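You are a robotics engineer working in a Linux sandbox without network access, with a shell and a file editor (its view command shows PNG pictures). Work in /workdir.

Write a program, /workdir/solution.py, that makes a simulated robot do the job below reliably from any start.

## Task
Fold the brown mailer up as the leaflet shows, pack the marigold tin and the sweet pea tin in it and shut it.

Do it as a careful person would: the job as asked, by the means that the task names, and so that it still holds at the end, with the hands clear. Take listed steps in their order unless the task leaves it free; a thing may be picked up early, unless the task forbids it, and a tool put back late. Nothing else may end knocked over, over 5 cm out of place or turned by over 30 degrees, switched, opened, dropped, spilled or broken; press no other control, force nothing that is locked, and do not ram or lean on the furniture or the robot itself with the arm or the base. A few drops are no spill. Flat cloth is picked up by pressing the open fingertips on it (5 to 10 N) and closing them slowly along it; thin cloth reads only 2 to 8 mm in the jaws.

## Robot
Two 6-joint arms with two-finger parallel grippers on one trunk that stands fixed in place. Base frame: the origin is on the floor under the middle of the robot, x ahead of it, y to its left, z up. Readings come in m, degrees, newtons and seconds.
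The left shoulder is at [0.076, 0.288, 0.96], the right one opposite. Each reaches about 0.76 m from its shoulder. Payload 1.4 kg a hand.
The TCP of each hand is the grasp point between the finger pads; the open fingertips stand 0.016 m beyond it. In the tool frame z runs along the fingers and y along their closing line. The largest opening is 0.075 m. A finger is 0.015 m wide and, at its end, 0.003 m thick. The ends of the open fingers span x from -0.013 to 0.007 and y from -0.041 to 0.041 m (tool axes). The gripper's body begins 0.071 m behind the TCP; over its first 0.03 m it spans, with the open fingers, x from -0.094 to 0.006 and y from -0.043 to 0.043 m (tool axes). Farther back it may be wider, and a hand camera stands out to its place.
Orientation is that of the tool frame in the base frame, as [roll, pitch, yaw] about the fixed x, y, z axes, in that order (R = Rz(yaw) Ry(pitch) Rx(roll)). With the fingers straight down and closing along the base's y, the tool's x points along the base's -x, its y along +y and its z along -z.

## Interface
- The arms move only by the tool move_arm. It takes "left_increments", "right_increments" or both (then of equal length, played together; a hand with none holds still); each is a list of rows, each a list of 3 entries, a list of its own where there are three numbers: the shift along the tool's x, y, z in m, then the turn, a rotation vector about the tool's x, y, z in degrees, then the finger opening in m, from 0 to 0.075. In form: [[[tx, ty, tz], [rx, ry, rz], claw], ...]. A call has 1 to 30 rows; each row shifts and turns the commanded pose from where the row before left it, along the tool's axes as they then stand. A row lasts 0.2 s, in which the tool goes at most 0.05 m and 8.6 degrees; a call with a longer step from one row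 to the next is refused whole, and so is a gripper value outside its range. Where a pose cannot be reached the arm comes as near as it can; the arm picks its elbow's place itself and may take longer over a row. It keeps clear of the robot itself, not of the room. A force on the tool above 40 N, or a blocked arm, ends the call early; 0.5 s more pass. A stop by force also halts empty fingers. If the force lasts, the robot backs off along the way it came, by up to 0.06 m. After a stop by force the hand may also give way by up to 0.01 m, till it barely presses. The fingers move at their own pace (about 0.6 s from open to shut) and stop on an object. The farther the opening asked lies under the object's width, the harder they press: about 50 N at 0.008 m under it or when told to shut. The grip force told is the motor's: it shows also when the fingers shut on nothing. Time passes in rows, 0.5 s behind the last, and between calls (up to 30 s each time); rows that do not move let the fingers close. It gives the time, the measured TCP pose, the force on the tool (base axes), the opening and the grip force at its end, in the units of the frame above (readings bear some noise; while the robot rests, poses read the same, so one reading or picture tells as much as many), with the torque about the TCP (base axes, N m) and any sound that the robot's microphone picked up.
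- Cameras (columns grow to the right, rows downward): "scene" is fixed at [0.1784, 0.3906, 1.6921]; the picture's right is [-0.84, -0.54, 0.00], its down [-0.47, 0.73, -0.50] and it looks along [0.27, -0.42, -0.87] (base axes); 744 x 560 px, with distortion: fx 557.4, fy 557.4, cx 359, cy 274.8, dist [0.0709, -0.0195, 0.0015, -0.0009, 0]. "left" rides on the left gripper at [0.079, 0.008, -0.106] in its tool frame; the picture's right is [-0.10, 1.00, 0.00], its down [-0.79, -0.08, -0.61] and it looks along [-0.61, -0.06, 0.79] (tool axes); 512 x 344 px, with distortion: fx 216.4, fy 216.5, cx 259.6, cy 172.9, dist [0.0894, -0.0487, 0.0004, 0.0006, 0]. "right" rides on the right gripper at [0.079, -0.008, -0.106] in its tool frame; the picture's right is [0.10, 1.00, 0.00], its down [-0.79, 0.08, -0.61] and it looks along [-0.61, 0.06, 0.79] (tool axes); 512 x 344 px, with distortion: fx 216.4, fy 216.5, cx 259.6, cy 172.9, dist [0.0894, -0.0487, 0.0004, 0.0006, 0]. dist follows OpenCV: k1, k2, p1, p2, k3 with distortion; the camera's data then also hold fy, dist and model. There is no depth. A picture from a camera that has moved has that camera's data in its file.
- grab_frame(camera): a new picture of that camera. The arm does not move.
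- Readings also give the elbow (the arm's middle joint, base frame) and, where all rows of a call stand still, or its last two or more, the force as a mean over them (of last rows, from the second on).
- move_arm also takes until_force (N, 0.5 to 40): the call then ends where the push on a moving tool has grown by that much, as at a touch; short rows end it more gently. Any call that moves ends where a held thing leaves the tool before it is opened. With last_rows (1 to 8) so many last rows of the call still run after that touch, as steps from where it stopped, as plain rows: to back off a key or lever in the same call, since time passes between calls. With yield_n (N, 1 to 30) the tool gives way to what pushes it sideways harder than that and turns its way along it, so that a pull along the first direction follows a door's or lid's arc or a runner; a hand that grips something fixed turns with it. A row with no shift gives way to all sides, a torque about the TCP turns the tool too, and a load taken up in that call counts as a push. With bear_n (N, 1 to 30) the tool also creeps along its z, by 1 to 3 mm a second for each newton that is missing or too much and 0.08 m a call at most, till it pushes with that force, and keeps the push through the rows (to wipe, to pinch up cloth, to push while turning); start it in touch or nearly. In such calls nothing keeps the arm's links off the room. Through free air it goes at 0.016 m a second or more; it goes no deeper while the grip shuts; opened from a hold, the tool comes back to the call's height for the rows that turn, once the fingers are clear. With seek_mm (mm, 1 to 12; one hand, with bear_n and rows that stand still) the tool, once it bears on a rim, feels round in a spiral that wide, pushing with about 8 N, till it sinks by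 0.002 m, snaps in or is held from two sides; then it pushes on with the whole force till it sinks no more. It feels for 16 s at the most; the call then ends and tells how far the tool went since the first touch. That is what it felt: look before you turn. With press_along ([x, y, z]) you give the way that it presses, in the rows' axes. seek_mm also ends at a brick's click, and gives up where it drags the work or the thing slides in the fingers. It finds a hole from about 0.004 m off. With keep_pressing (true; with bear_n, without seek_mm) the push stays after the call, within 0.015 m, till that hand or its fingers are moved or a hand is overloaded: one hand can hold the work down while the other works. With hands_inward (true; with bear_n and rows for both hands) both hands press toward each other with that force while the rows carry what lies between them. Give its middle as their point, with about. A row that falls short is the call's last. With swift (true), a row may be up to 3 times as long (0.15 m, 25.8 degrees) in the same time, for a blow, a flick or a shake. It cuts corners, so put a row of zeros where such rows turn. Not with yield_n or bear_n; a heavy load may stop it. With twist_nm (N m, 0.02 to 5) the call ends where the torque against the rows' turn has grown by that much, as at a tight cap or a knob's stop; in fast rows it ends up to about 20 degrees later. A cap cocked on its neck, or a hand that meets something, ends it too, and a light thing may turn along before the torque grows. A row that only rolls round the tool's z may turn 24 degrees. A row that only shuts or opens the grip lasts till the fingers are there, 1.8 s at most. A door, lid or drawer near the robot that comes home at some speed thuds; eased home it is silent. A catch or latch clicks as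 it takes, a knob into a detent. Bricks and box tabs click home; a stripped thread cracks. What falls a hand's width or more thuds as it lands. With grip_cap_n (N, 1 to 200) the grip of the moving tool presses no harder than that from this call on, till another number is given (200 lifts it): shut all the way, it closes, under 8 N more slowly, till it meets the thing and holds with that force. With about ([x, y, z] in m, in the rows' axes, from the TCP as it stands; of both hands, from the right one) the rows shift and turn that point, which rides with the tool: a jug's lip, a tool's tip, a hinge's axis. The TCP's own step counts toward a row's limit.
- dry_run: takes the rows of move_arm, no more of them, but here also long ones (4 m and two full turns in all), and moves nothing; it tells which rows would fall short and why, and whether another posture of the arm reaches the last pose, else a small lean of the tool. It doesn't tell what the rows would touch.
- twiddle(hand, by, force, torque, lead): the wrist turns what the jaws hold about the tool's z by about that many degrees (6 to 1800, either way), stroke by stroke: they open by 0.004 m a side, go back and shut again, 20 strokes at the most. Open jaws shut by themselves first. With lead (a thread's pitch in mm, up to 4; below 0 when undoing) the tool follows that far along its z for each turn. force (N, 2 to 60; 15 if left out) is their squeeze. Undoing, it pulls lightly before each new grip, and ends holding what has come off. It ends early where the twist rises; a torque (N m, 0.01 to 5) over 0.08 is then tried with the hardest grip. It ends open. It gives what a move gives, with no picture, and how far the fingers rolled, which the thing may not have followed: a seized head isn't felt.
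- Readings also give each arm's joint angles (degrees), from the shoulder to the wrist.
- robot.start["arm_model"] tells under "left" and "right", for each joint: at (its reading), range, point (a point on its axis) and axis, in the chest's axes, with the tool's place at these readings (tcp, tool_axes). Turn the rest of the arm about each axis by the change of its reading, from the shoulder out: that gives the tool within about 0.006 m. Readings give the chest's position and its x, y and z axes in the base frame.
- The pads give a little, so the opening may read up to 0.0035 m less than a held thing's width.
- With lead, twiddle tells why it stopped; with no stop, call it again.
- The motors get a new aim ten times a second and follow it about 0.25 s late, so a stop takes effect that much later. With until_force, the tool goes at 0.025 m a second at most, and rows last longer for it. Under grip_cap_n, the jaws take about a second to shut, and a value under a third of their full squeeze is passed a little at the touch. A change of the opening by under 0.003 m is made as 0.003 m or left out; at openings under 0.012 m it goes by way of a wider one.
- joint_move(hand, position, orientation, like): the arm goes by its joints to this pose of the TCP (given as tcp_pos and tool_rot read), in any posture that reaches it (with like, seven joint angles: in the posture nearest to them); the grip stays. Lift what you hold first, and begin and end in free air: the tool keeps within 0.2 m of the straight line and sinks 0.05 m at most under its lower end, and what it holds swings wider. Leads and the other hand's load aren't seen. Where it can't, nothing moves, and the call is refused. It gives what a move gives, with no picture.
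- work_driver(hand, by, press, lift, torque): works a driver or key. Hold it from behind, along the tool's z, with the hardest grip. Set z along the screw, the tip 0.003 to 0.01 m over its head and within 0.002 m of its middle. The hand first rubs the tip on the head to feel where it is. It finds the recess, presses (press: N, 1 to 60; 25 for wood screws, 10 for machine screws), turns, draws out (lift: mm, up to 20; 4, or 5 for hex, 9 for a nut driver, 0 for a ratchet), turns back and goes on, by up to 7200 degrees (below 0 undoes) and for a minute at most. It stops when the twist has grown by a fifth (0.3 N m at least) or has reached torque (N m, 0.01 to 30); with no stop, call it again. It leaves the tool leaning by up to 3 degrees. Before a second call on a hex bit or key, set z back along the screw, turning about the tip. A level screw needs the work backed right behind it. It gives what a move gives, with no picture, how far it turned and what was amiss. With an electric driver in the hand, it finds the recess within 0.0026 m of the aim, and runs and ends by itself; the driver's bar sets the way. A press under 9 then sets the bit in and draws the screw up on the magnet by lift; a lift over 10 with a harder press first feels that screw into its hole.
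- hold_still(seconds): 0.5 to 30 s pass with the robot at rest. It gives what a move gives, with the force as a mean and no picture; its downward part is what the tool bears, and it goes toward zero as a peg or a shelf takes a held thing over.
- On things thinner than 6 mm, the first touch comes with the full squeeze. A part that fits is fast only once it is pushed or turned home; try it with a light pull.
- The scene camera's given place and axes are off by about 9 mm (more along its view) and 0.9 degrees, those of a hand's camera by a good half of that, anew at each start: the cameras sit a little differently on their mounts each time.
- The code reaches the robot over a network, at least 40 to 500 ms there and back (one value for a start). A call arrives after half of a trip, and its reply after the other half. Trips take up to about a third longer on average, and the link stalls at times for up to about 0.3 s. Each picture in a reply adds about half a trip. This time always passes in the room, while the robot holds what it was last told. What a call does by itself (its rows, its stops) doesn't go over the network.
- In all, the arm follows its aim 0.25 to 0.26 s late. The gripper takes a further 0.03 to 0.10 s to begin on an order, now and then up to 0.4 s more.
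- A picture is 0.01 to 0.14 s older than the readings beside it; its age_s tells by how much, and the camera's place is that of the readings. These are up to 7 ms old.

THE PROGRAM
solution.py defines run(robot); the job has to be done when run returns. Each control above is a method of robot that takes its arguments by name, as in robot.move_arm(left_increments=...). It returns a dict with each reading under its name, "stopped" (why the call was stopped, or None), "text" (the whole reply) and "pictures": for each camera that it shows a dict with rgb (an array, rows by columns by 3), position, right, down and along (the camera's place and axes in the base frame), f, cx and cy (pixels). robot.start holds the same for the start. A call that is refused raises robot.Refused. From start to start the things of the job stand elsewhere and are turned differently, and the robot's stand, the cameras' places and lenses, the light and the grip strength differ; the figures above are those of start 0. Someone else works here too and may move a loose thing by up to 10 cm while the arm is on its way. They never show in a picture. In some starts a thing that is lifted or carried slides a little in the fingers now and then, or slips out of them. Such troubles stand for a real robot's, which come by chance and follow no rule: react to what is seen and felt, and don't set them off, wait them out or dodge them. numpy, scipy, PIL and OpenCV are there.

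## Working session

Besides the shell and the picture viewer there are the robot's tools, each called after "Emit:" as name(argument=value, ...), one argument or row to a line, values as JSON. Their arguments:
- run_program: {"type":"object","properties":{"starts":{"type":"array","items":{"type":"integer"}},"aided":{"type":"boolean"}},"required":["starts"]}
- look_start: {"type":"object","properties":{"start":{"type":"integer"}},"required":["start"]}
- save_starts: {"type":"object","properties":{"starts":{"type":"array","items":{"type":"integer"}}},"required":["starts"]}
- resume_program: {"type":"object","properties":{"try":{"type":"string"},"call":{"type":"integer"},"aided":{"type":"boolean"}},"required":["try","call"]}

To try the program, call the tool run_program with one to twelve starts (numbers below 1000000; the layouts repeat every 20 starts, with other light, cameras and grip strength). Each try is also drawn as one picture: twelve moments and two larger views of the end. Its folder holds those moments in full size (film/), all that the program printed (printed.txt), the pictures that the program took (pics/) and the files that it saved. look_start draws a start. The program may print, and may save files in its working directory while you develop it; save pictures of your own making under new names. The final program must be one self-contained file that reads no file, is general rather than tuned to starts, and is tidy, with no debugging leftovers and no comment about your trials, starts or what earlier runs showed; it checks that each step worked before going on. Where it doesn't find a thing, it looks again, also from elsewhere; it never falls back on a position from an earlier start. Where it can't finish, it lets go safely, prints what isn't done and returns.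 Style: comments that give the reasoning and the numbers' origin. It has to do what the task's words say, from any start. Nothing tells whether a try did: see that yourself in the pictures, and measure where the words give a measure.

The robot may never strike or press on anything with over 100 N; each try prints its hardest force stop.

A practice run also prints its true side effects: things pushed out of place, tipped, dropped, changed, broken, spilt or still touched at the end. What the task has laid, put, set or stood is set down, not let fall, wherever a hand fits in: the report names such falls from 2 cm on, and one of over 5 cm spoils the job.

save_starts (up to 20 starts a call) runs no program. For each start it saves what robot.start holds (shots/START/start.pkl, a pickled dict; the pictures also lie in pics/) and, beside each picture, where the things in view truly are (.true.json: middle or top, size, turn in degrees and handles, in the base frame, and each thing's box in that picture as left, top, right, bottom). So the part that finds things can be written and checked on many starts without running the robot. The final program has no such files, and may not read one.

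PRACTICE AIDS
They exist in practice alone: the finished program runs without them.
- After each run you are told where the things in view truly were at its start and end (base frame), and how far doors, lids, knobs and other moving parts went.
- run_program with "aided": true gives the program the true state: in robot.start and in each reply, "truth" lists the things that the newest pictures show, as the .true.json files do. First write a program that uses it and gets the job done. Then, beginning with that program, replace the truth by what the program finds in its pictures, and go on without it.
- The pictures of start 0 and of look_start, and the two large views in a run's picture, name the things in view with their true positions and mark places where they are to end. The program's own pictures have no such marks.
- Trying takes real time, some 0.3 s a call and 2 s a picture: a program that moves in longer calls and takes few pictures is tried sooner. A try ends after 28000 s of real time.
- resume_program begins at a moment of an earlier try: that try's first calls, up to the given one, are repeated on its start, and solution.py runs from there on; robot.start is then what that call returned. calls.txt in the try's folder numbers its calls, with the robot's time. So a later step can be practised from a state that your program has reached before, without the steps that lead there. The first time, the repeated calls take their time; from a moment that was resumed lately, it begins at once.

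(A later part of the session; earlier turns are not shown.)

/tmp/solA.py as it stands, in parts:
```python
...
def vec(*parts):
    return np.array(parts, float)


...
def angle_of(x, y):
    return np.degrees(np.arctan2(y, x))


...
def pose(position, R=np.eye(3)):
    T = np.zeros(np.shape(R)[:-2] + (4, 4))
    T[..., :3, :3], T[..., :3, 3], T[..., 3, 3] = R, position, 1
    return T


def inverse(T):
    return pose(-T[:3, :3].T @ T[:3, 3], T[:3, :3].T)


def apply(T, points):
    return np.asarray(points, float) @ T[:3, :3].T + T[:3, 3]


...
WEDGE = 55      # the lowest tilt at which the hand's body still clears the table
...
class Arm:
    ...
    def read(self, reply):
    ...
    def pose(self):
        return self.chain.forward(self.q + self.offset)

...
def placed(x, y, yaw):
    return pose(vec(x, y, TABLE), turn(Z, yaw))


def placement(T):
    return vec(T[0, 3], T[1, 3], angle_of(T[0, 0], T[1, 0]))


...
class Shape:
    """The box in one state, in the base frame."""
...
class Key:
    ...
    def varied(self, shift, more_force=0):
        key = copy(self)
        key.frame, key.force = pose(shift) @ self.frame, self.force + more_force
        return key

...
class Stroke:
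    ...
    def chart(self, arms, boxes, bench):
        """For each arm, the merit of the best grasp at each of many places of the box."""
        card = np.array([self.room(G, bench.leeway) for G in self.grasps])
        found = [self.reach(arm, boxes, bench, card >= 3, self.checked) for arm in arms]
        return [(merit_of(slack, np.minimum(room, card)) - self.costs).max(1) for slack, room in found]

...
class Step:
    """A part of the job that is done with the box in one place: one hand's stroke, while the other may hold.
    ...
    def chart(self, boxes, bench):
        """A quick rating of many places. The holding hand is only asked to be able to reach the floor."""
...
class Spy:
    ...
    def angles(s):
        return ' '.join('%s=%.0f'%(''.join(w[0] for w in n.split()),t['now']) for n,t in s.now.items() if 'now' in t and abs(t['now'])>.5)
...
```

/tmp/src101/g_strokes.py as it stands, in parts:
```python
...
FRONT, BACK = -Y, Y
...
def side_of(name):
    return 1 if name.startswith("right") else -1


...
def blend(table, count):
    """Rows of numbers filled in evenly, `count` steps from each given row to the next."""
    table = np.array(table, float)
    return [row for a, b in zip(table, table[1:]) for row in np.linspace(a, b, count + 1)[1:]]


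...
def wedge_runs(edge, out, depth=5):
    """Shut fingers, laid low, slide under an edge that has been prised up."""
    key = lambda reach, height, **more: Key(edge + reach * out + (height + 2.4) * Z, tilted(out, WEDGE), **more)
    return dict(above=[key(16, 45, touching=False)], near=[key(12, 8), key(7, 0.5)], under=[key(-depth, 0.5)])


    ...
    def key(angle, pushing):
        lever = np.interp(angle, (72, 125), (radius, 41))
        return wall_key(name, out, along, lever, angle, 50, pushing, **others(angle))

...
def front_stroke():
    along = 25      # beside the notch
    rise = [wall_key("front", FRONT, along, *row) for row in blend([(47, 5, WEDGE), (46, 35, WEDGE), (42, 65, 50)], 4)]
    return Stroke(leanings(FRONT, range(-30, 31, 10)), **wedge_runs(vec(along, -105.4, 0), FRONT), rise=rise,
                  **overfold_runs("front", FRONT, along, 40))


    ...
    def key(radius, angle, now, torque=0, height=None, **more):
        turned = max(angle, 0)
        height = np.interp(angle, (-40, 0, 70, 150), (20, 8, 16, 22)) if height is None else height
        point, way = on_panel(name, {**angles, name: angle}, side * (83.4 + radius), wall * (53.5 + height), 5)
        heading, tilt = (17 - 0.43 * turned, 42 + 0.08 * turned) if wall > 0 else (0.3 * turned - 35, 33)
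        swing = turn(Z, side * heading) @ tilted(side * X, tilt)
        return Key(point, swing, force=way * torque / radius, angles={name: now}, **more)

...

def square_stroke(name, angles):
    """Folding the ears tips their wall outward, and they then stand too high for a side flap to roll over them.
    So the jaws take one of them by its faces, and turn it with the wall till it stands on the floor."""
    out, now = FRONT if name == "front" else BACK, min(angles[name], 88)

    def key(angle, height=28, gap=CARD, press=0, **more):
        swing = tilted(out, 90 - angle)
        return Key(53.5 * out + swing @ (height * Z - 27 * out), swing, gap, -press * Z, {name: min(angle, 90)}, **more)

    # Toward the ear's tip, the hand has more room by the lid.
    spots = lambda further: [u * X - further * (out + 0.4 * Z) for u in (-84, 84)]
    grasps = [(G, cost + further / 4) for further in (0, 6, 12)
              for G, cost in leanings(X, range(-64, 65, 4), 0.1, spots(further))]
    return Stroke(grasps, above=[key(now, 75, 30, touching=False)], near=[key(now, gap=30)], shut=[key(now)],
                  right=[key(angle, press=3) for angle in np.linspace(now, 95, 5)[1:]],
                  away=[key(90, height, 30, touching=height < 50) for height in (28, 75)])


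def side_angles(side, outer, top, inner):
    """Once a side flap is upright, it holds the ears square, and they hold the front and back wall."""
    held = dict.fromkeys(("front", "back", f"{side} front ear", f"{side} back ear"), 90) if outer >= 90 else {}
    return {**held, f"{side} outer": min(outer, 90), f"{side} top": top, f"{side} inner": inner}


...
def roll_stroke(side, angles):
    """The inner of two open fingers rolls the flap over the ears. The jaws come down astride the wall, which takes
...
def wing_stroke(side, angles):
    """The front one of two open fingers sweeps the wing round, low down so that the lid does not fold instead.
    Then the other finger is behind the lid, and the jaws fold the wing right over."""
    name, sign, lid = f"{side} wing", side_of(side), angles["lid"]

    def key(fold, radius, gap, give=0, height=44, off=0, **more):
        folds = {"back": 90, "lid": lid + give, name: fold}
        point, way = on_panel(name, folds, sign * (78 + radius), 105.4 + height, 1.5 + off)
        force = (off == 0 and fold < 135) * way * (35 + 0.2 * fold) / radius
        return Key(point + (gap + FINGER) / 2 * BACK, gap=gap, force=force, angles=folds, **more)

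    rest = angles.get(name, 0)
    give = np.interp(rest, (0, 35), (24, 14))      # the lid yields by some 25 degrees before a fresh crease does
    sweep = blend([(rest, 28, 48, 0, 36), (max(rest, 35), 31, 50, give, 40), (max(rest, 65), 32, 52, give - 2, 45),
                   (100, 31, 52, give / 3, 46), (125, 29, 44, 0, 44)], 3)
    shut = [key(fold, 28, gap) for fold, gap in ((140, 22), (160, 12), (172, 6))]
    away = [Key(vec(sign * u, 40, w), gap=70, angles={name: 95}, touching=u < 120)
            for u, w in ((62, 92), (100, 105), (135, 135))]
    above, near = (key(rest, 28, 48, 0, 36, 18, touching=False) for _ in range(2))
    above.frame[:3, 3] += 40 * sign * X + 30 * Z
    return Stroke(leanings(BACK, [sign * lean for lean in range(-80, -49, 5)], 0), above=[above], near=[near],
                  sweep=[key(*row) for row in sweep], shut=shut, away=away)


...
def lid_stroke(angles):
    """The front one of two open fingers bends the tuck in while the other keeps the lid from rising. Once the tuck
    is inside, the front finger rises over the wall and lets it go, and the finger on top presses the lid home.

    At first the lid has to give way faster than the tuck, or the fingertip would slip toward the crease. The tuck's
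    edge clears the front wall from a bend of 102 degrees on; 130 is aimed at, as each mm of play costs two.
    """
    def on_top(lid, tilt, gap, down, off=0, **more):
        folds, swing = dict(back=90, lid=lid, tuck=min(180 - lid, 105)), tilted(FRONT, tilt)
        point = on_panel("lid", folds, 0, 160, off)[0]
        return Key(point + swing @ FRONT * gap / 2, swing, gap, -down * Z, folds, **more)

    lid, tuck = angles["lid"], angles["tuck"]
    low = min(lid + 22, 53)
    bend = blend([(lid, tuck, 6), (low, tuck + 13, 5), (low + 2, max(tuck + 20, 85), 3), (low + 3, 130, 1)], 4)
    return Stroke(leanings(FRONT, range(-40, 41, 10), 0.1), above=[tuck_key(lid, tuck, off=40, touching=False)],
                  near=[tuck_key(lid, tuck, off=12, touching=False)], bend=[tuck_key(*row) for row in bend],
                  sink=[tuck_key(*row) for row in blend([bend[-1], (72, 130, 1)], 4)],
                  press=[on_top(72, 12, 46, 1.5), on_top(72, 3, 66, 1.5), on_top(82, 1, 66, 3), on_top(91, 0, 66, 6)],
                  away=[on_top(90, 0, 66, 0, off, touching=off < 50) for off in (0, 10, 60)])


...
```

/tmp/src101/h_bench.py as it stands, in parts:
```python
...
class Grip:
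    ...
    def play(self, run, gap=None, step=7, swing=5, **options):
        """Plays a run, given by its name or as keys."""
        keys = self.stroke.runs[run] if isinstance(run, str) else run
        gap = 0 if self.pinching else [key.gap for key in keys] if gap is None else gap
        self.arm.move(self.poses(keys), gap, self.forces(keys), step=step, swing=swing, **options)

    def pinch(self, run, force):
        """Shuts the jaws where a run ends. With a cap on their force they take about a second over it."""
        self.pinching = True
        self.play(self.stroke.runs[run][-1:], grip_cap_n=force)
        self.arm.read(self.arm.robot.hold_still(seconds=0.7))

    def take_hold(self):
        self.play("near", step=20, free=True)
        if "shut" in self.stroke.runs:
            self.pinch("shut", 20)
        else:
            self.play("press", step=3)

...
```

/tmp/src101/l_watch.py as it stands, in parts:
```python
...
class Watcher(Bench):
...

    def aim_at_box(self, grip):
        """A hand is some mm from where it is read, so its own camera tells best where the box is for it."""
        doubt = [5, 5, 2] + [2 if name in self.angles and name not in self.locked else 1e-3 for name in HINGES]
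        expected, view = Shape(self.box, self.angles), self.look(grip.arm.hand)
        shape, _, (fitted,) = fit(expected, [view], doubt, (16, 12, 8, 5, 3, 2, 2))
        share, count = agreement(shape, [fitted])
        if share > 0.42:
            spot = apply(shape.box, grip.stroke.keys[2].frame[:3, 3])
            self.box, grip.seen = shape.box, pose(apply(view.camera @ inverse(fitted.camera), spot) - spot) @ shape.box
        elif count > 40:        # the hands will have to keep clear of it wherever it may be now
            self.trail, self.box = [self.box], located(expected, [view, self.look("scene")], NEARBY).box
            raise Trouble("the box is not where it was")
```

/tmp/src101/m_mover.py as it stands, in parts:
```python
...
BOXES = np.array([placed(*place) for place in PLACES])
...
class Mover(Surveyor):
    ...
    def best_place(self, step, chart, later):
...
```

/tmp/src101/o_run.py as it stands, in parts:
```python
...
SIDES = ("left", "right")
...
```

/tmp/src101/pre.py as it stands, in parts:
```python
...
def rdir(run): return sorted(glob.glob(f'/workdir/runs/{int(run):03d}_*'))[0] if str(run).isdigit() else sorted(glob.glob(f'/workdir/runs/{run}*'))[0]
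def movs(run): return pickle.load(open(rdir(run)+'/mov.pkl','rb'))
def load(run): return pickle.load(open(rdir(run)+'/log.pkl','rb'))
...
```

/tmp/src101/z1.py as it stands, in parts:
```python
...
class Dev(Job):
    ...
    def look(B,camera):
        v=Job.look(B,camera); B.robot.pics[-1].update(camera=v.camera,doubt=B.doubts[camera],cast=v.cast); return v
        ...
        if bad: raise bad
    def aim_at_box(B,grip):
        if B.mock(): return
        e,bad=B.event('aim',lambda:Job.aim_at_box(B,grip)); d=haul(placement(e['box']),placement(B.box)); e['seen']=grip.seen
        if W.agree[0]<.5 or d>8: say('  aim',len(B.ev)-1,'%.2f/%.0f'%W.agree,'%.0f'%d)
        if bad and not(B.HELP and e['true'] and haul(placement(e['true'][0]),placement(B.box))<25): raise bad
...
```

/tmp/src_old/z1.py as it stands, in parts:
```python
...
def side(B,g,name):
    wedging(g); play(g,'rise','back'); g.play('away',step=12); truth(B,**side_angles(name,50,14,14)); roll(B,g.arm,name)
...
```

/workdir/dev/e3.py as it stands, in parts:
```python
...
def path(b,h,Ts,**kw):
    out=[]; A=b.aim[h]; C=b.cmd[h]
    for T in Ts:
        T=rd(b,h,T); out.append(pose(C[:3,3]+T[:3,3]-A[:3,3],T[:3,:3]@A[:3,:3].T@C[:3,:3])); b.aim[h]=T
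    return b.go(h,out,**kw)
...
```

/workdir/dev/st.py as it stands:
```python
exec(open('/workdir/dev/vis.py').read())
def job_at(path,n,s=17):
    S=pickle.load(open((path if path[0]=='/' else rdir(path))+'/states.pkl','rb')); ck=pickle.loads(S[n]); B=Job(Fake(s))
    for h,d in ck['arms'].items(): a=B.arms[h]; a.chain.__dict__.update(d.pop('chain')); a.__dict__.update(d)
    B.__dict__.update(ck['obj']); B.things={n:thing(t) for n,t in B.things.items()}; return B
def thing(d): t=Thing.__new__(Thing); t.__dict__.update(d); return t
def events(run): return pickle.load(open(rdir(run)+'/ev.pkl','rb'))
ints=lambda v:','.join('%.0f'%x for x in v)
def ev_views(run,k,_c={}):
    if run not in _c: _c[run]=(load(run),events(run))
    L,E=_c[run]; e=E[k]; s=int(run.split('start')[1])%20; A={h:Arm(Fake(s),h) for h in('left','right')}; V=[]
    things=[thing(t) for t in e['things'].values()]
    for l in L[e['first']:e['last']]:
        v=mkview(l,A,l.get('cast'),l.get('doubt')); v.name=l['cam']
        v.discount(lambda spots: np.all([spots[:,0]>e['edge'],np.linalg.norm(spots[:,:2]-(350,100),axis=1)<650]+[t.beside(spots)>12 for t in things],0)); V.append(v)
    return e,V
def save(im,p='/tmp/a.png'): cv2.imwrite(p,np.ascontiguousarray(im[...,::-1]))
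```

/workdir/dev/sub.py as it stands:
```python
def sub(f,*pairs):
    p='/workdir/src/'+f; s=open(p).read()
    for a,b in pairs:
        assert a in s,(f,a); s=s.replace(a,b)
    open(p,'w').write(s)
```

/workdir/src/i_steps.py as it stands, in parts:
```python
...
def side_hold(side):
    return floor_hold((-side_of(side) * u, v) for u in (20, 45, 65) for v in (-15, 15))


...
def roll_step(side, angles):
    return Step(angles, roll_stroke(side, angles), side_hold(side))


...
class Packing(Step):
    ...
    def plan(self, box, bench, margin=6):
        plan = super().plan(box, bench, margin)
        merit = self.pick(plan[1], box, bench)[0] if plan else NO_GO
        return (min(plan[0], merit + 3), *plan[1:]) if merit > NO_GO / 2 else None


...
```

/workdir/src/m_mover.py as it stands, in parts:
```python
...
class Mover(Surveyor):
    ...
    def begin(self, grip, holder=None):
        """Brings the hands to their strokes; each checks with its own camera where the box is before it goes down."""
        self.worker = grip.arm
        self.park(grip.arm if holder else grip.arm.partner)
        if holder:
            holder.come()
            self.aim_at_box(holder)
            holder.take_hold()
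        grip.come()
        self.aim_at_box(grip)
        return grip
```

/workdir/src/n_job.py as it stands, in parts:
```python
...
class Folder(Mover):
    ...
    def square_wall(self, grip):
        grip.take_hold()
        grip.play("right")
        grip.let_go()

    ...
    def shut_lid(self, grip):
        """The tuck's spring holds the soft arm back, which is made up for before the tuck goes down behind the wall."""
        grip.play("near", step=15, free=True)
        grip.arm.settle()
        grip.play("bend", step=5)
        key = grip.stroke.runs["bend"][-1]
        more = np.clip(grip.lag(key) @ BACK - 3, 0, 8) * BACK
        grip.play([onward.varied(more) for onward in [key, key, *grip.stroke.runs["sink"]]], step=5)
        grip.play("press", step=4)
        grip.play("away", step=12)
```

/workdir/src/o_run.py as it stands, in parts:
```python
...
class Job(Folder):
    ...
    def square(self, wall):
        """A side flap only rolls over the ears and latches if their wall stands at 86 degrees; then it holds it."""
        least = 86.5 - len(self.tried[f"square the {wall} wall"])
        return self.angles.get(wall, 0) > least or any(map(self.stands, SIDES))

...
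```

View /tmp/a.png

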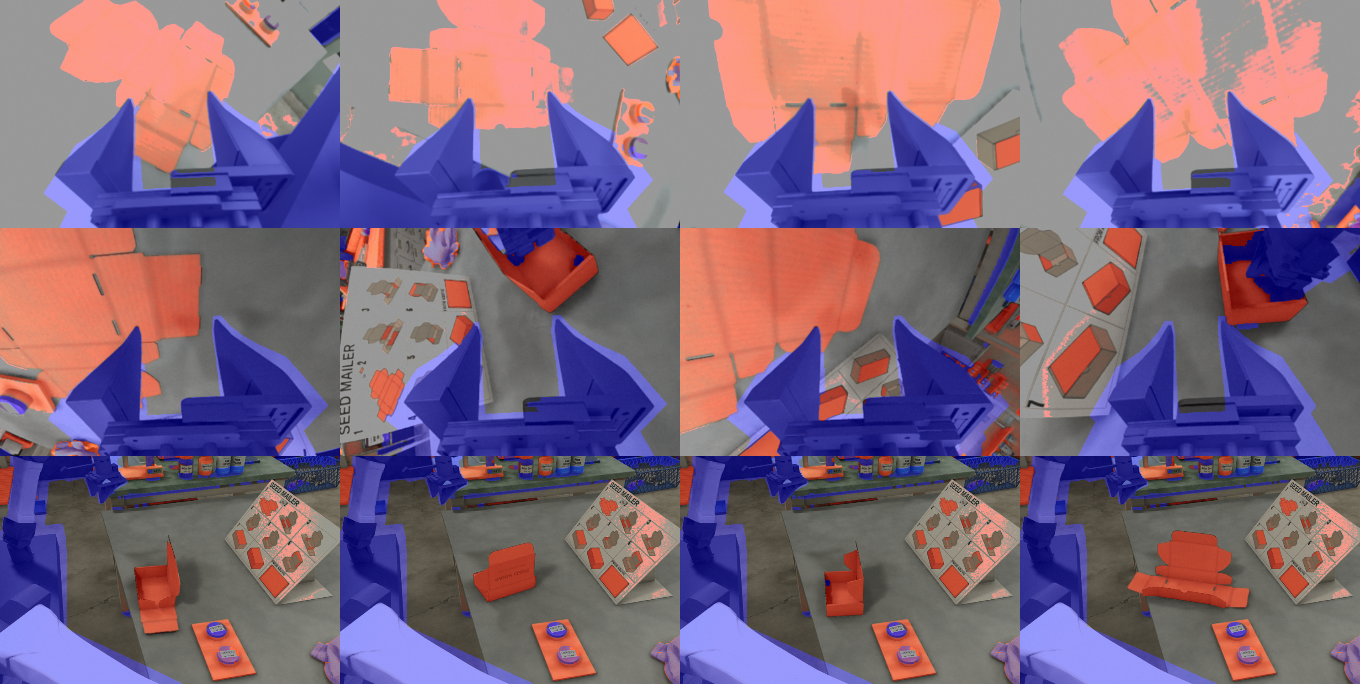

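```bash
cd /workdir; cat > /tmp/q12.py <<'E'
exec(open('/workdir/dev/st.py').read())
import os
for d in sorted(glob.glob('/workdir/runs/098_*')+glob.glob('/workdir/runs/101_*')):
    run=os.path.basename(d); s=int(run.split('start')[1])%20
    SS=pickle.load(open(d+'/states.pkl','rb')); S=sorted(SS); E=events(run); M=movs(run)
    for n in [k for k in S if pickle.loads(SS[k])['obj']['task']=='raise the back wall']:
        B=job_at(run,n,s); nxt=min([k for k in S if k>n]+[10**6]); aims=[e for e in E if e['kind']=='aim' and n<=e['n']<nxt]
        if len(aims)<2: continue
        a=aims[-2]; box=a['got'][0]; ins=[e for e in E if e['kind']=='inspect' and a['n']<=e['n']<nxt][-1]
        m=[m for m in M if m['n']>a['n'] and m['hand']][1]; h=m['hand'][0]; arm=B.arms[h]; arm.read(m['r']); T=inverse(box)@arm.pose()
        w=arm.partner; w.read([m for m in M if m['n']>aims[-1]['n'] and m['hand']][0]['r']); Tw=inverse(box)@w.pose()
        A=ins['got'][1]
        print(run[-3:],'yaw %4.0f'%placement(box)[2],h[0],'tip',ints(apply(T,16*Z)[:2]),'tilt %.0f from %4.0f'%(np.degrees(np.arccos(-T[2,2])),angle_of(*-T[:2,2])),'x',np.round(T[:3,0],1),'worker lean %.0f'%np.degrees(np.arcsin(Tw[0,2])),'-> b,l,t',ints([A.get(k,0) for k in('back','lid','tuck')]))
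E
python3 /tmp/q12.py
```

```text
120 yaw   -6 r tip -1,-38 tilt 54 from  -90 x [-1.  0.  0.] worker lean 10 -> b,l,t 95,-2,16
121 yaw    0 r tip 48,-44 tilt 10 from -156 x [ 1.  -0.3  0.1] worker lean -0 -> b,l,t 0,0,12
121 yaw    0 r tip 36,-38 tilt 54 from  -76 x [-1.  -0.3 -0. ] worker lean -0 -> b,l,t 87,-9,12
122 yaw   -1 r tip -2,-41 tilt 54 from  -90 x [-1.  0.  0.] worker lean 11 -> b,l,t 94,-10,11
123 yaw  -10 r tip 31,-41 tilt 54 from  -75 x [-1.  -0.3  0. ] worker lean 10 -> b,l,t 95,-1,15
125 yaw  -10 r tip 36,-36 tilt 53 from  -76 x [-1.  -0.2  0. ] worker lean 10 -> b,l,t 87,-9,12
126 yaw   24 r tip -36,-28 tilt 53 from  -90 x [-1.  0. -0.] worker lean -0 -> b,l,t 82,-2,12
127 yaw    7 r tip -2,-38 tilt 53 from  -90 x [-1.  0.  0.] worker lean 10 -> b,l,t 94,-11,11
128 yaw  -10 r tip 37,-39 tilt 53 from  -92 x [-1.  0. -0.] worker lean 10 -> b,l,t 89,-2,16
129 yaw   -4 r tip -1,-39 tilt 54 from  -90 x [-1.  0.  0.] worker lean 11 -> b,l,t 90,-2,15
134 yaw  -12 r tip 30,-42 tilt 54 from  -74 x [-1.  -0.3  0. ] worker lean 10 -> b,l,t 85,-2,14
137 yaw  -11 r tip 34,-38 tilt 54 from  -75 x [-1.  -0.3  0. ] worker lean 10 -> b,l,t 88,-1,16
130 yaw   -4 r tip 34,-38 tilt 43 from  -90 x [-1.  0.  0.] worker lean 0 -> b,l,t 90,-11,5
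131 yaw   -5 r tip 38,-39 tilt 43 from  -92 x [-1.  0. -0.] worker lean 10 -> b,l,t 89,-4,11
132 yaw   -8 r tip 1,-36 tilt 43 from  -91 x [-1.  0. -0.] worker lean 10 -> b,l,t 85,-14,12
133 yaw    1 r tip 2,-39 tilt 42 from  -91 x [-1.  0. -0.] worker lean 10 -> b,l,t 85,-14,16
135 yaw  151 l tip 35,-38 tilt 43 from  -60 x [ 0.9  0.5 -0. ] worker lean 10 -> b,l,t 38,-0,17
135 yaw   20 r tip -2,-38 tilt 44 from  -90 x [-1. -0.  0.] worker lean -0 -> b,l,t 88,-14,16
139 yaw    7 r tip -37,-38 tilt 43 from  -91 x [-1.  0. -0.] worker lean 0 -> b,l,t 25,9,7
139 yaw    5 r tip -42,-40 tilt 43 from -120 x [-0.9  0.5  0. ] worker lean -0 -> b,l,t 84,-2,14
140 yaw   -6 r tip -4,-38 tilt 43 from  -90 x [-1.  0.  0.] worker lean 10 -> b,l,t 94,-3,14
143 yaw    2 r tip 1,-38 tilt 43 from  -91 x [-1.  0. -0.] worker lean 10 -> b,l,t 85,-14,14
144 yaw  -47 r tip 116,-7 tilt 11 from -124 x [-1.  -0.2 -0.1] worker lean -0 -> b,l,t 0,0,15
144 yaw   -7 r tip 36,-38 tilt 43 from  -91 x [-1.  0. -0.] worker lean 10 -> b,l,t 90,-4,16
148 yaw   -7 r tip 39,-38 tilt 43 from  -92 x [-1.  0. -0.] worker lean 10 -> b,l,t 87,-3,17
157 yaw   -5 r tip -1,-37 tilt 43 from  -90 x [-1. -0. -0.] worker lean 10 -> b,l,t 89,-14,16
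```

```bash
cd /workdir; for s in 131 148 130 132 143 157 140 144; do echo == $s; grep -E "^[0-9]+ (flw|frw)" runs/101_start$s/story.txt | sed "s/\[.*\]//" | cut -c1-190; done;  grep -E "^[0-9]+ (rfw)" runs/101_start131/story.txt | sed "s/\['[^]]*\]//" | cut -c1-230; python3 /tmp/q5.py 101_start133:683 | cut -c1-200 | head -12
```

```text
== 131
912 flw ;to 375,60,90 ;l 10 ;95 0.80 ;r 65 ;98 0.77 l=5 t=10 lw=22
956 flw ;r 70 ;101 0.76 slid13
983 flw ;to 375,0,90 ;l 0 ;103 0.75 ;r 70 ;106 0.78
1027 flw ;to 450,30,105 ;l 10 ;108 0.75 ;r 50 ;111 0.69 slid14
1070 flw ;to 425,120,90 ;l 10 ;113 0.79 ;r 80 ;aim 115 0.48/93 5 ;116 0.83 l=-1 lw=93
1110 frw ;to 400,30,75 ;l 0~5 ;118 0.80 ;l 50~5 ;121 0.82 l=5 rw=19 slid22
1148 frw ;l 50~5 ;124 0.78 rw=24 slid17
1174 frw ;to 350,60,75 ;r 10~5 ;126 0.78 ;l 50~5 ;129 0.79 l=-1 rw=98
== 148
851 flw ;to 375,60,90 ;l 0 ;85 0.80 rt=90 ri=90 ;r 65 ;88 0.81 l=7 lw=22
896 flw ;r 70 ;91 0.76 slid14
923 flw ;to 450,30,105 ;l 10 ;93 0.69 ;r 50 ;96 0.79 slid18
965 flw ;to 425,150,105 ;l 10 ;98 0.76 ;r 70 ;101 0.79 slid12
1005 flw ;to 350,150,90 ;l 0 ;103 0.76 t=11 ;r 75 ;106 0.74 l=0 lw=91
1049 frw ;to 325,90,75 ;l 0~5 ;108 0.80 ;l 50~5 ;111 0.78 l=6 rw=18 slid14
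1090 frw ;l 50~5 ;114 0.83 slid16
1115 frw ;to 375,30,75 ;l 0~5 ;116 0.83 ;l 55~5 ;119 0.77 rw=23 slid19
1155 frw ;l 50~5 ;122 0.76 slid14
1183 frw ;to 325,-30,60 ;l 0~5 ;124 0.83 ;l 50~5 ;127 0.83 l=1 t=16 rw=97
== 130
740 flw ;to 375,60,-90 ;l 0 ;79 0.78 ;l 65 ;! the left arm stopped: stopped in row 5 (right hand): the arm was blocked (forearm on something outside);the c  ;82 0.83 l=4 t=16 lw=29 slid40
786 flw ;to 375,120,-90 ;l 0~5 ;84 0.76 ;l 50~5 ;87 0.85 lw=99
832 frw ;to 350,60,-75 ;l 0~5 ;89 0.80 ;r 65~5 ;92 0.83 rw=98
== 132
728 flw ;l 65 ;78 0.74 l=2 rbe=90 lw=19 slid39
754 flw ;to 375,90,90 ;l 0 ;80 0.81 ;r 75 ;83 0.76 lw=99
805 frw ;to 350,60,75 ;l 0~5 ;85 0.83 ;l 50~5 ;88 0.78 rw=98
== 143
748 flw ;l 55 ;78 0.81 l=6 rbe=90 lw=15 slid29
776 flw ;to 375,60,90 ;l 0~5 ;80 0.87 ;to 375,60,90 ;r 10~5 ;82 0.84 ;r 70~5 ;85 0.87 l=2 lw=95
836 frw ;to 350,60,75 ;l 0~5 ;87 0.85 ;l 50~5 ;90 0.84 rw=100
== 157
853 flw ;l 65 ;88 0.81 l=2 rbe=90 lw=17 slid34
879 flw ;to 375,60,90 ;l 0 ;90 0.85 ;to 375,60,90 ;r 50 ;92 0.80 t=15 ;r 65 ;95 0.85 lw=99
940 frw ;to 350,60,75 ;l 0~5 ;97 0.83 ;l 50~5 ;100 0.80 rw=100
== 140
683 flw ;to 375,60,90 ;l 20 ;70 0.78 ;to 375,60,90 ;l 0 ;72 0.83 ;r 75 ;75 0.80 lw=100
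740 frw ;to 375,30,75 ;l 0~5 ;77 0.80 ;l 55~5 ;80 0.76 rw=19 slid21
783 frw ;l 50~5 ;83 0.76 l=6 slid14
809 frw ;to 425,-30,75 ;r 10~5 ;85 0.81 ;l 65~5 ;88 0.79 l=1 rw=99
== 144
955 flw ;to 375,90,90 ;l 0 ;108 0.74 ;r 65 ;111 0.80 l=6 t=11 lw=22
999 flw ;r 70 ;114 0.68 l=1 lw=100
1027 frw ;to 325,90,75 ;l 0~5 ;116 0.79 ;l 50~5 ;119 0.79 l=6 rw=19 slid17
1065 frw ;l 50~5 ;122 0.78 l=-0 rw=100
308 rfw ;r 10 ;27 0.87
335 rfw ;r 10 ;30 0.87
364 rfw ;r 10 ;33 0.87
389 rfw ;to 475,90,-60 ;l 20 ;35 0.88 b=83 ;r 0 ;! the right arm stopped: row 8 (row 8: the arm would meet the other arm;short by 0.005 m and 1.0 degrees)  ;38 0.87
433 rfw ;to 475,150,-60 ;l 20 ;40 0.84 ;r 20 ;43 0.83 f=87 t=19 rbe=-32 rfe=-33 lfe=-35
101_start133 683 fold the left wing box 394,96,-90 seen-box 0,0,1 after 1,-13,7 {'l': -13, 't': 13, 'rw': 0, 'lw': 1}
   691 l tips -107,131,83 -107,83,83 lag 1,-0,4 F -2,5,-2 grip 0 
   692 l tips -106,127,81 -106,79,83 lag -0,4,5 F -2,4,-2 grip 0 
   693 l tips -107,135,89 -107,87,88 lag 1,-5,-1 F -1,4,-2 grip 0 
   694 l tips -107,131,87 -107,83,88 lag 1,-0,-0 F -0,0,1 grip 0 
   695 l tips -105,129,86 -105,80,86 lag -1,2,1 F -4,7,-3 grip 0 
   696 l tips -61,86,108 -61,43,107 lag -2,-2,-2 F 1,-5,1 grip 0 
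   697 l tips -51,62,101 -51,55,101 lag 1,4,0 F 1,-4,2 grip 0 
   698 l tips -51,59,101 -51,59,101 lag 1,2,1 F 1,-3,1 grip 39 
   700 l tips -65,88,106 -64,19,102 lag 2,-14,-8 F 0,7,-2 grip 0 
   701 l tips -136,75,139 -136,5,138 lag 1,0,1 F -1,3,-2 grip 0 
   702 r tips 26,-3,11 26,-3,11 lag 1,2,0 F -7,5,-3 grip 39 
```

```bash
cd /workdir; for a in 101_start131:308 101_start131:364 101_start131:433; do python3 /tmp/q5.py $a | cut -c1-180 | grep -v " l tips" | head -13; done; grep -h -E "^[0-9]+ (rfw|rbw)" runs/101_start{135,139,144}/story.txt runs/098_start125/story.txt runs/091_start{101,112,115,119}/story.txt | sed "s/\['[^]]*\]//; s/;to [^;]*;[^;]*;[^;]*/;T/g" | cut -c1-170
```

```text
101_start131 308 raise the front wall box 315,91,-6 seen-box -1,-0,-1 after 6,4,1 {'f': 18, 'b': 89, 'l': -4, 't': 11, 'rbe': -37, 'ri': 12, 'rw': 1, 'lbe': -38, 'li': 11, 'lw': 0}
   316 r tips 24,-114,2 24,-114,2 lag 1,1,2 F 1,-2,-0 grip 44 
   317 r tips 28,-112,5 28,-112,5 lag -3,-1,-2 F 2,0,-0 grip 44 
   318 r tips 26,-114,4 26,-114,4 lag -1,1,-0 F 1,0,3 grip 44 
   319 r tips 23,-103,2 23,-103,2 lag 2,2,1 F -1,-2,2 grip 44 
   320 r tips 26,-69,47 26,-69,47 lag -1,-6,-9 F 0,-1,-3 grip 44 
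   321 r tips 19,-72,37 19,-72,37 lag 6,-3,1 F -3,-1,3 grip 44 
   322 r tips 18,-24,0 18,-24,0 lag 7,9,14 F -1,-2,4 grip 44 
   323 r tips 22,-69,38 22,-69,38 lag 3,-2,-0 F 1,1,2 grip 44 
   324 r tips 24,-88,73 24,-88,73 lag 1,-2,-2 F 1,1,-2 grip 44 
101_start131 364 raise the front wall box 315,91,-6 seen-box -1,-0,-1 after 6,4,0 {'f': 18, 'b': 87, 'l': -2, 't': 12, 'rbe': -37, 'rfe': 0, 'ri': 11, 'rw': 0, 'lbe': -38, 'lfe': 2
   372 r tips 24,-113,3 24,-113,3 lag 1,0,0 F -0,-1,4 grip 42 
   373 r tips 24,-101,3 24,-101,3 lag 1,0,0 F -0,-2,2 grip 42 
   374 r tips 27,-67,47 27,-67,47 lag -2,-7,-9 F 1,1,-5 grip 42 
   375 r tips 22,-70,40 22,-70,40 lag 3,-4,-2 F -2,-0,2 grip 42 
   376 r tips 19,-24,0 19,-24,0 lag 6,9,15 F -1,-3,6 grip 42 
   377 r tips 23,-70,38 23,-70,38 lag 2,-1,0 F -1,0,2 grip 42 
   378 r tips 24,-89,71 24,-89,71 lag 1,-1,-1 F -1,1,-2 grip 43 
101_start131 433 raise the front wall box 468,148,-61 seen-box 0,-0,-1 after 0,7,0 {'f': 18, 'b': 83, 'l': 0, 't': 16, 'rbe': -36, 'rfe': 0, 'ri': 12, 'rw': 0, 'lbe': -36, 'lfe': -
   457 r tips 25,-114,2 25,-114,2 lag 0,0,2 F -0,-2,3 grip 42 
   458 r tips 24,-112,6 24,-112,6 lag 1,-2,-2 F -1,-1,-0 grip 42 
   459 r tips 24,-112,5 24,-112,5 lag 1,-2,-2 F -1,0,3 grip 42 
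   460 r tips 24,-112,5 24,-112,5 lag 1,-1,-1 F -0,1,0 grip 41 
   461 r tips 25,-114,3 25,-114,3 lag 0,0,1 F -0,1,1 grip 42 
   462 r tips 25,-102,4 25,-102,4 lag 0,1,-0 F 0,-2,2 grip 42 
   463 r tips 24,-80,32 24,-80,32 lag 1,5,7 F -1,-3,-3 grip 41 
   464 r tips 25,-23,14 25,-23,14 lag 0,7,1 F 0,-10,13 grip 42 
   465 r tips 25,-20,11 25,-20,11 lag -0,6,0 F 2,-12,12 grip 41 
   466 r tips 25,-71,34 25,-71,34 lag -0,-0,4 F 0,3,-2 grip 42 
   467 r tips 25,-93,66 25,-93,66 lag -0,1,5 F 0,1,-2 grip 42 
233 rbw ;r 10 ;18 0.84* b=38 slid70
278 rbw ;T;T;T;T;27 0.85 slid30 ;T;T;l 0 ;36 0.85 b=88 l=-14 rbe=-36 lbe=-37
412 rfw ;T;r 10 ;41 0.86 f=89 t=20 rfe=-36 lfe=-36
302 rbw ;T;l 0 ;29 0.62 b=25 l=9 slid43
353 rbw ;l 0 ;32 0.82 b=84 l=-2 rbe=-12 lbe=-11
387 rfw ;T;r 10 ;37 0.87 f=85 rfe=-11 lfe=-11 slid17
210 rbw ;T;T;T;T;T;T;T;T;T;T;! the box does not get to its place  ;43 0.84
425 rbw ;T;T;T;l 10 ;55 0.74 b=90 rbe=-38 lbe=-37
517 rfw ;T;r 20 ;60 0.82 f=89 t=19 rfe=-36 lfe=-37 li=7 slid17
199 rbw ;T;T;l 10~5 ;18 0.71 b=87 l=-9 rbe=-37 lbe=-37
270 rfw ;T;r 0 ;! the right arm stopped: stopped in row 20 (right hand): the force on the tool passed its limit at 40 N (the rea  ;23 0.86 f=45 slid34
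311 rfw ;r 10 ;26 0.83 f=87 rfe=-36 lfe=-35
316 rbw ;T;T;T;T;T;T;r 10 ;48 0.84 b=92 rbe=-35 lbe=-35
476 rfw ;T;T;r 10 ;55 0.80 f=33
531 rfw ;r 0 ;58 0.83 f=90 t=20 rfe=-36 lfe=-37
235 rbw ;T;l 10 ;21 0.80 b=92 rbe=-37 lbe=-39
287 rfw ;r 10 ;! there is no free way for the left hand  ;22 0.88
294 rfw ;T;r 10 ;27 0.88 f=91 b=87 rfe=-38 lfe=-38
222 rbw ;T;T;T;T;T;T;T;T;T;T;! the box does not get to its place  ;43 0.97
434 rbw ;T;T;T;r 10 ;55 0.83 b=92 rbe=-38 lbe=-39
529 rfw ;T;T;r 10 ;! the right arm stopped: row 9 (row 9: the arm would meet the other arm;short by 0.007 m and 1.0 degrees)  ;62 0.91 f=55
588 rfw ;r 10 ;65 0.90 f=87 rfe=-36 lfe=-35
283 rbw ;T;l 10~5 ;27 0.84 b=83 rbe=-7 lbe=-6 slid20
338 rfw ;T;r 10 ;32 0.88 f=54 slid17
382 rfw ;r 10 ;35 0.84 f=89 b=78 rfe=-35 lfe=-36
```

```bash
cd /workdir; cat > /tmp/e6.py <<'E'
exec(open('/workdir/dev/sub.py').read())
sub('g_strokes.py',
('blend([(47, 5, WEDGE), (46, 35, WEDGE), (42, 65, 50)], 4)','blend([(44, 8, WEDGE), (42, 35, WEDGE), (40, 65, 50)], 4)'),
('wedge_runs(vec(along, -105.4, 0), FRONT), rise','wedge_runs(vec(along, -105.4, 0), FRONT, 8), rise'),
('def square_stroke(name, angles):','def square_stroke(name, angles, sides=(-1, 1), press=3):'),
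('[u * X - further * (out + 0.4 * Z) for u in (-84, 84)]','[84 * side * X - further * (out + 0.4 * Z) for side in sides]'),
('right=[key(angle, press=3) for','press=[key(angle, press=press) for'),
('''    give = np.interp(rest, (0, 35), (24, 14))      # the lid yields by some 25 degrees before a fresh crease does
    sweep = blend([(rest, 28, 48, 0, 36), (max(rest, 35), 31, 50, give, 40), (max(rest, 65), 32, 52, give - 2, 45),
''','''    # The lid yields by some 25 degrees before a fresh crease does, and by more if it leans far back.
    give = np.interp(rest, (0, 35), (24, 14)) + np.interp(lid, (-14, -8), (5, 0))
    sweep = blend([(rest, 28, 48, 0, 29), (max(rest, 35), 32, 50, give, 34), (max(rest, 65), 34, 52, give - 2, 42),
'''),
('(100, 31, 52, give / 3, 46)','(100, 32, 52, give / 3, 46)'),
('key(rest, 28, 48, 0, 36, 18, touching=False)','key(rest, 28, 48, 0, 29, 18, touching=False)'),
('''    edge clears the front wall from a bend of 102 degrees on; 130 is aimed at, as each mm of play costs two.
''','''    edge clears the front wall from a bend of 102 degrees on; 130 is aimed at, as each mm of play costs two.
    A hand that lags draws the lid 7 degrees lower than planned, and from 62 on the edge would catch on the wall.
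'''),
('''    bend = blend([(lid, tuck, 6), (low, tuck + 13, 5), (low + 2, max(tuck + 20, 85), 3), (low + 3, 130, 1)], 4)''',
'''    bend = blend([(lid, tuck, 6), (low, tuck + 13, 5), (low + 2, max(tuck + 20, 85), 3),
                  (min(low + 3, 48), 130, 1)], 4)'''))
sub('h_bench.py',
('''            self.pinch("shut", 20)
        else:
''','''            self.pinch("shut", 20)
        if "press" in self.stroke.runs:
'''))
sub('n_job.py',
('''        grip.take_hold()
        grip.play("right")
''','''        grip.take_hold()
'''),
('''        key = grip.stroke.runs["bend"][-1]
        more = np.clip(grip.lag(key) @ BACK - 3, 0, 8) * BACK
        grip.play([onward.varied(more) for onward in [key, key, *grip.stroke.runs["sink"]]], step=5)
''','''        key, more = grip.stroke.runs["bend"][-1], 0 * BACK
        for allowed in (3, 7, 7):
            lag = grip.lag(key) @ BACK
            if lag > allowed:
                more = more + min(lag - 3, 7) * BACK
                grip.play([key.varied(more)], step=3)
        grip.play([onward.varied(more) for onward in grip.stroke.runs["sink"]], step=5)
'''))
sub('i_steps.py',
('''    return Step(angles, roll_stroke(side, angles), side_hold(side))''',
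'''    """A back wall that does not stay square by itself is held so, by its ear on the other side."""
    hold = side_hold(side) if angles["back"] > 80 else square_stroke("back", angles, [-side_of(side)], 10)
    return Step(angles, roll_stroke(side, angles), hold)'''))
sub('o_run.py',
('''        least = 86.5 - len(self.tried[f"square the {wall} wall"])
        return self.angles.get(wall, 0) > least or any(map(self.stands, SIDES))''',
'''        tries = len(self.tried[f"square the {wall} wall"])
        least = 55 if wall == "back" and tries > 3 else 86.5 - tries        # see `roll_step`
        return self.angles.get(wall, 0) > least or any(map(self.stands, SIDES))'''))
sub('l_watch.py',
('def aim_at_box(self, grip):','def aim_at_box(self, grip, holder=None):'),
('''        expected, view = Shape(self.box, self.angles), self.look(grip.arm.hand)''',
'''        held = holder.stroke.keys[-1].angles if holder else {}
        expected, view = Shape(self.box, {**self.angles, **held}), self.look(grip.arm.hand)'''))
sub('m_mover.py',
('''        self.aim_at_box(grip)
''','''        self.aim_at_box(grip, holder)
'''))
sub('z1.py',('def aim_at_box(B,grip):','def aim_at_box(B,grip,holder=None):'),('Job.aim_at_box(B,grip))','Job.aim_at_box(B,grip,holder))'))
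E
cd src; python3 /tmp/e6.py; cd ..; ./mk.sh z1.py; cat > /tmp/q13.py <<'E'
exec(open('/workdir/dev/st.py').read())
import time,sys
for run in sys.argv[1:]:
    S=pickle.load(open(rdir(run)+'/states.pkl','rb')); n=[k for k in sorted(S) if 'square the back' in pickle.loads(S[k])['obj']['task']][-1]
    B=job_at(run,n,int(run.split('start')[1])%20); B.angles.update(side_angles('left',48,10,15),back=68,front=89); t=time.time(); st=roll_step('left',B.angles); o=[]
    for B.leeway in (0,5,12):
        ch=st.chart(BOXES,B)
        try: bp=B.best_place(st,ch,[]); p=st.plan(placed(*bp[0]),B); bp=ints(bp[0])+':%.0f'%bp[1]+' holder %s %.0f'%(p[2].arm.hand,np.degrees(np.arccos(-p[2].G[2,2])))
        except NoWay: bp=None
        o.append((round(ch.max()),bp))
        if bp: break
    print(run,n,ints(placement(B.box)),ints([B.angles[k] for k in('back','lid','tuck','front')]),o,'%.0fs'%(time.time()-t),flush=True)
E
export OMP_NUM_THREADS=1 OPENBLAS_NUM_THREADS=1; timeout 500 python3 /tmp/q13.py 101_start135 101_start148 098_start121 > /tmp/o0 2>&1 & timeout 500 python3 /tmp/q13.py 101_start139 101_start132 098_start126 > /tmp/o1 2>&1; wait; cat /tmp/o0 /tmp/o1
```

```text
101_start135 805 422,126,-74 68,-13,14,89 [(2, None), (7, None), (10, None)] 82s
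101_start148 683 329,90,-121 68,-2,17,89 [(0, None), (6, None), (10, None)] 61s
098_start121 797 325,211,106 68,-9,13,89 [(1, None), (6, None), (9, None)] 55s
101_start139 754 456,97,-105 68,-0,12,89 [(0, None), (5, None), (10, None)] 116s
101_start132 591 324,36,-120 68,-13,12,89 [(2, None), (7, None), (10, None)] 65s
098_start126 778 430,122,-109 68,-4,21,89 [(1, None), (6, None), (10, None)] 99s
```

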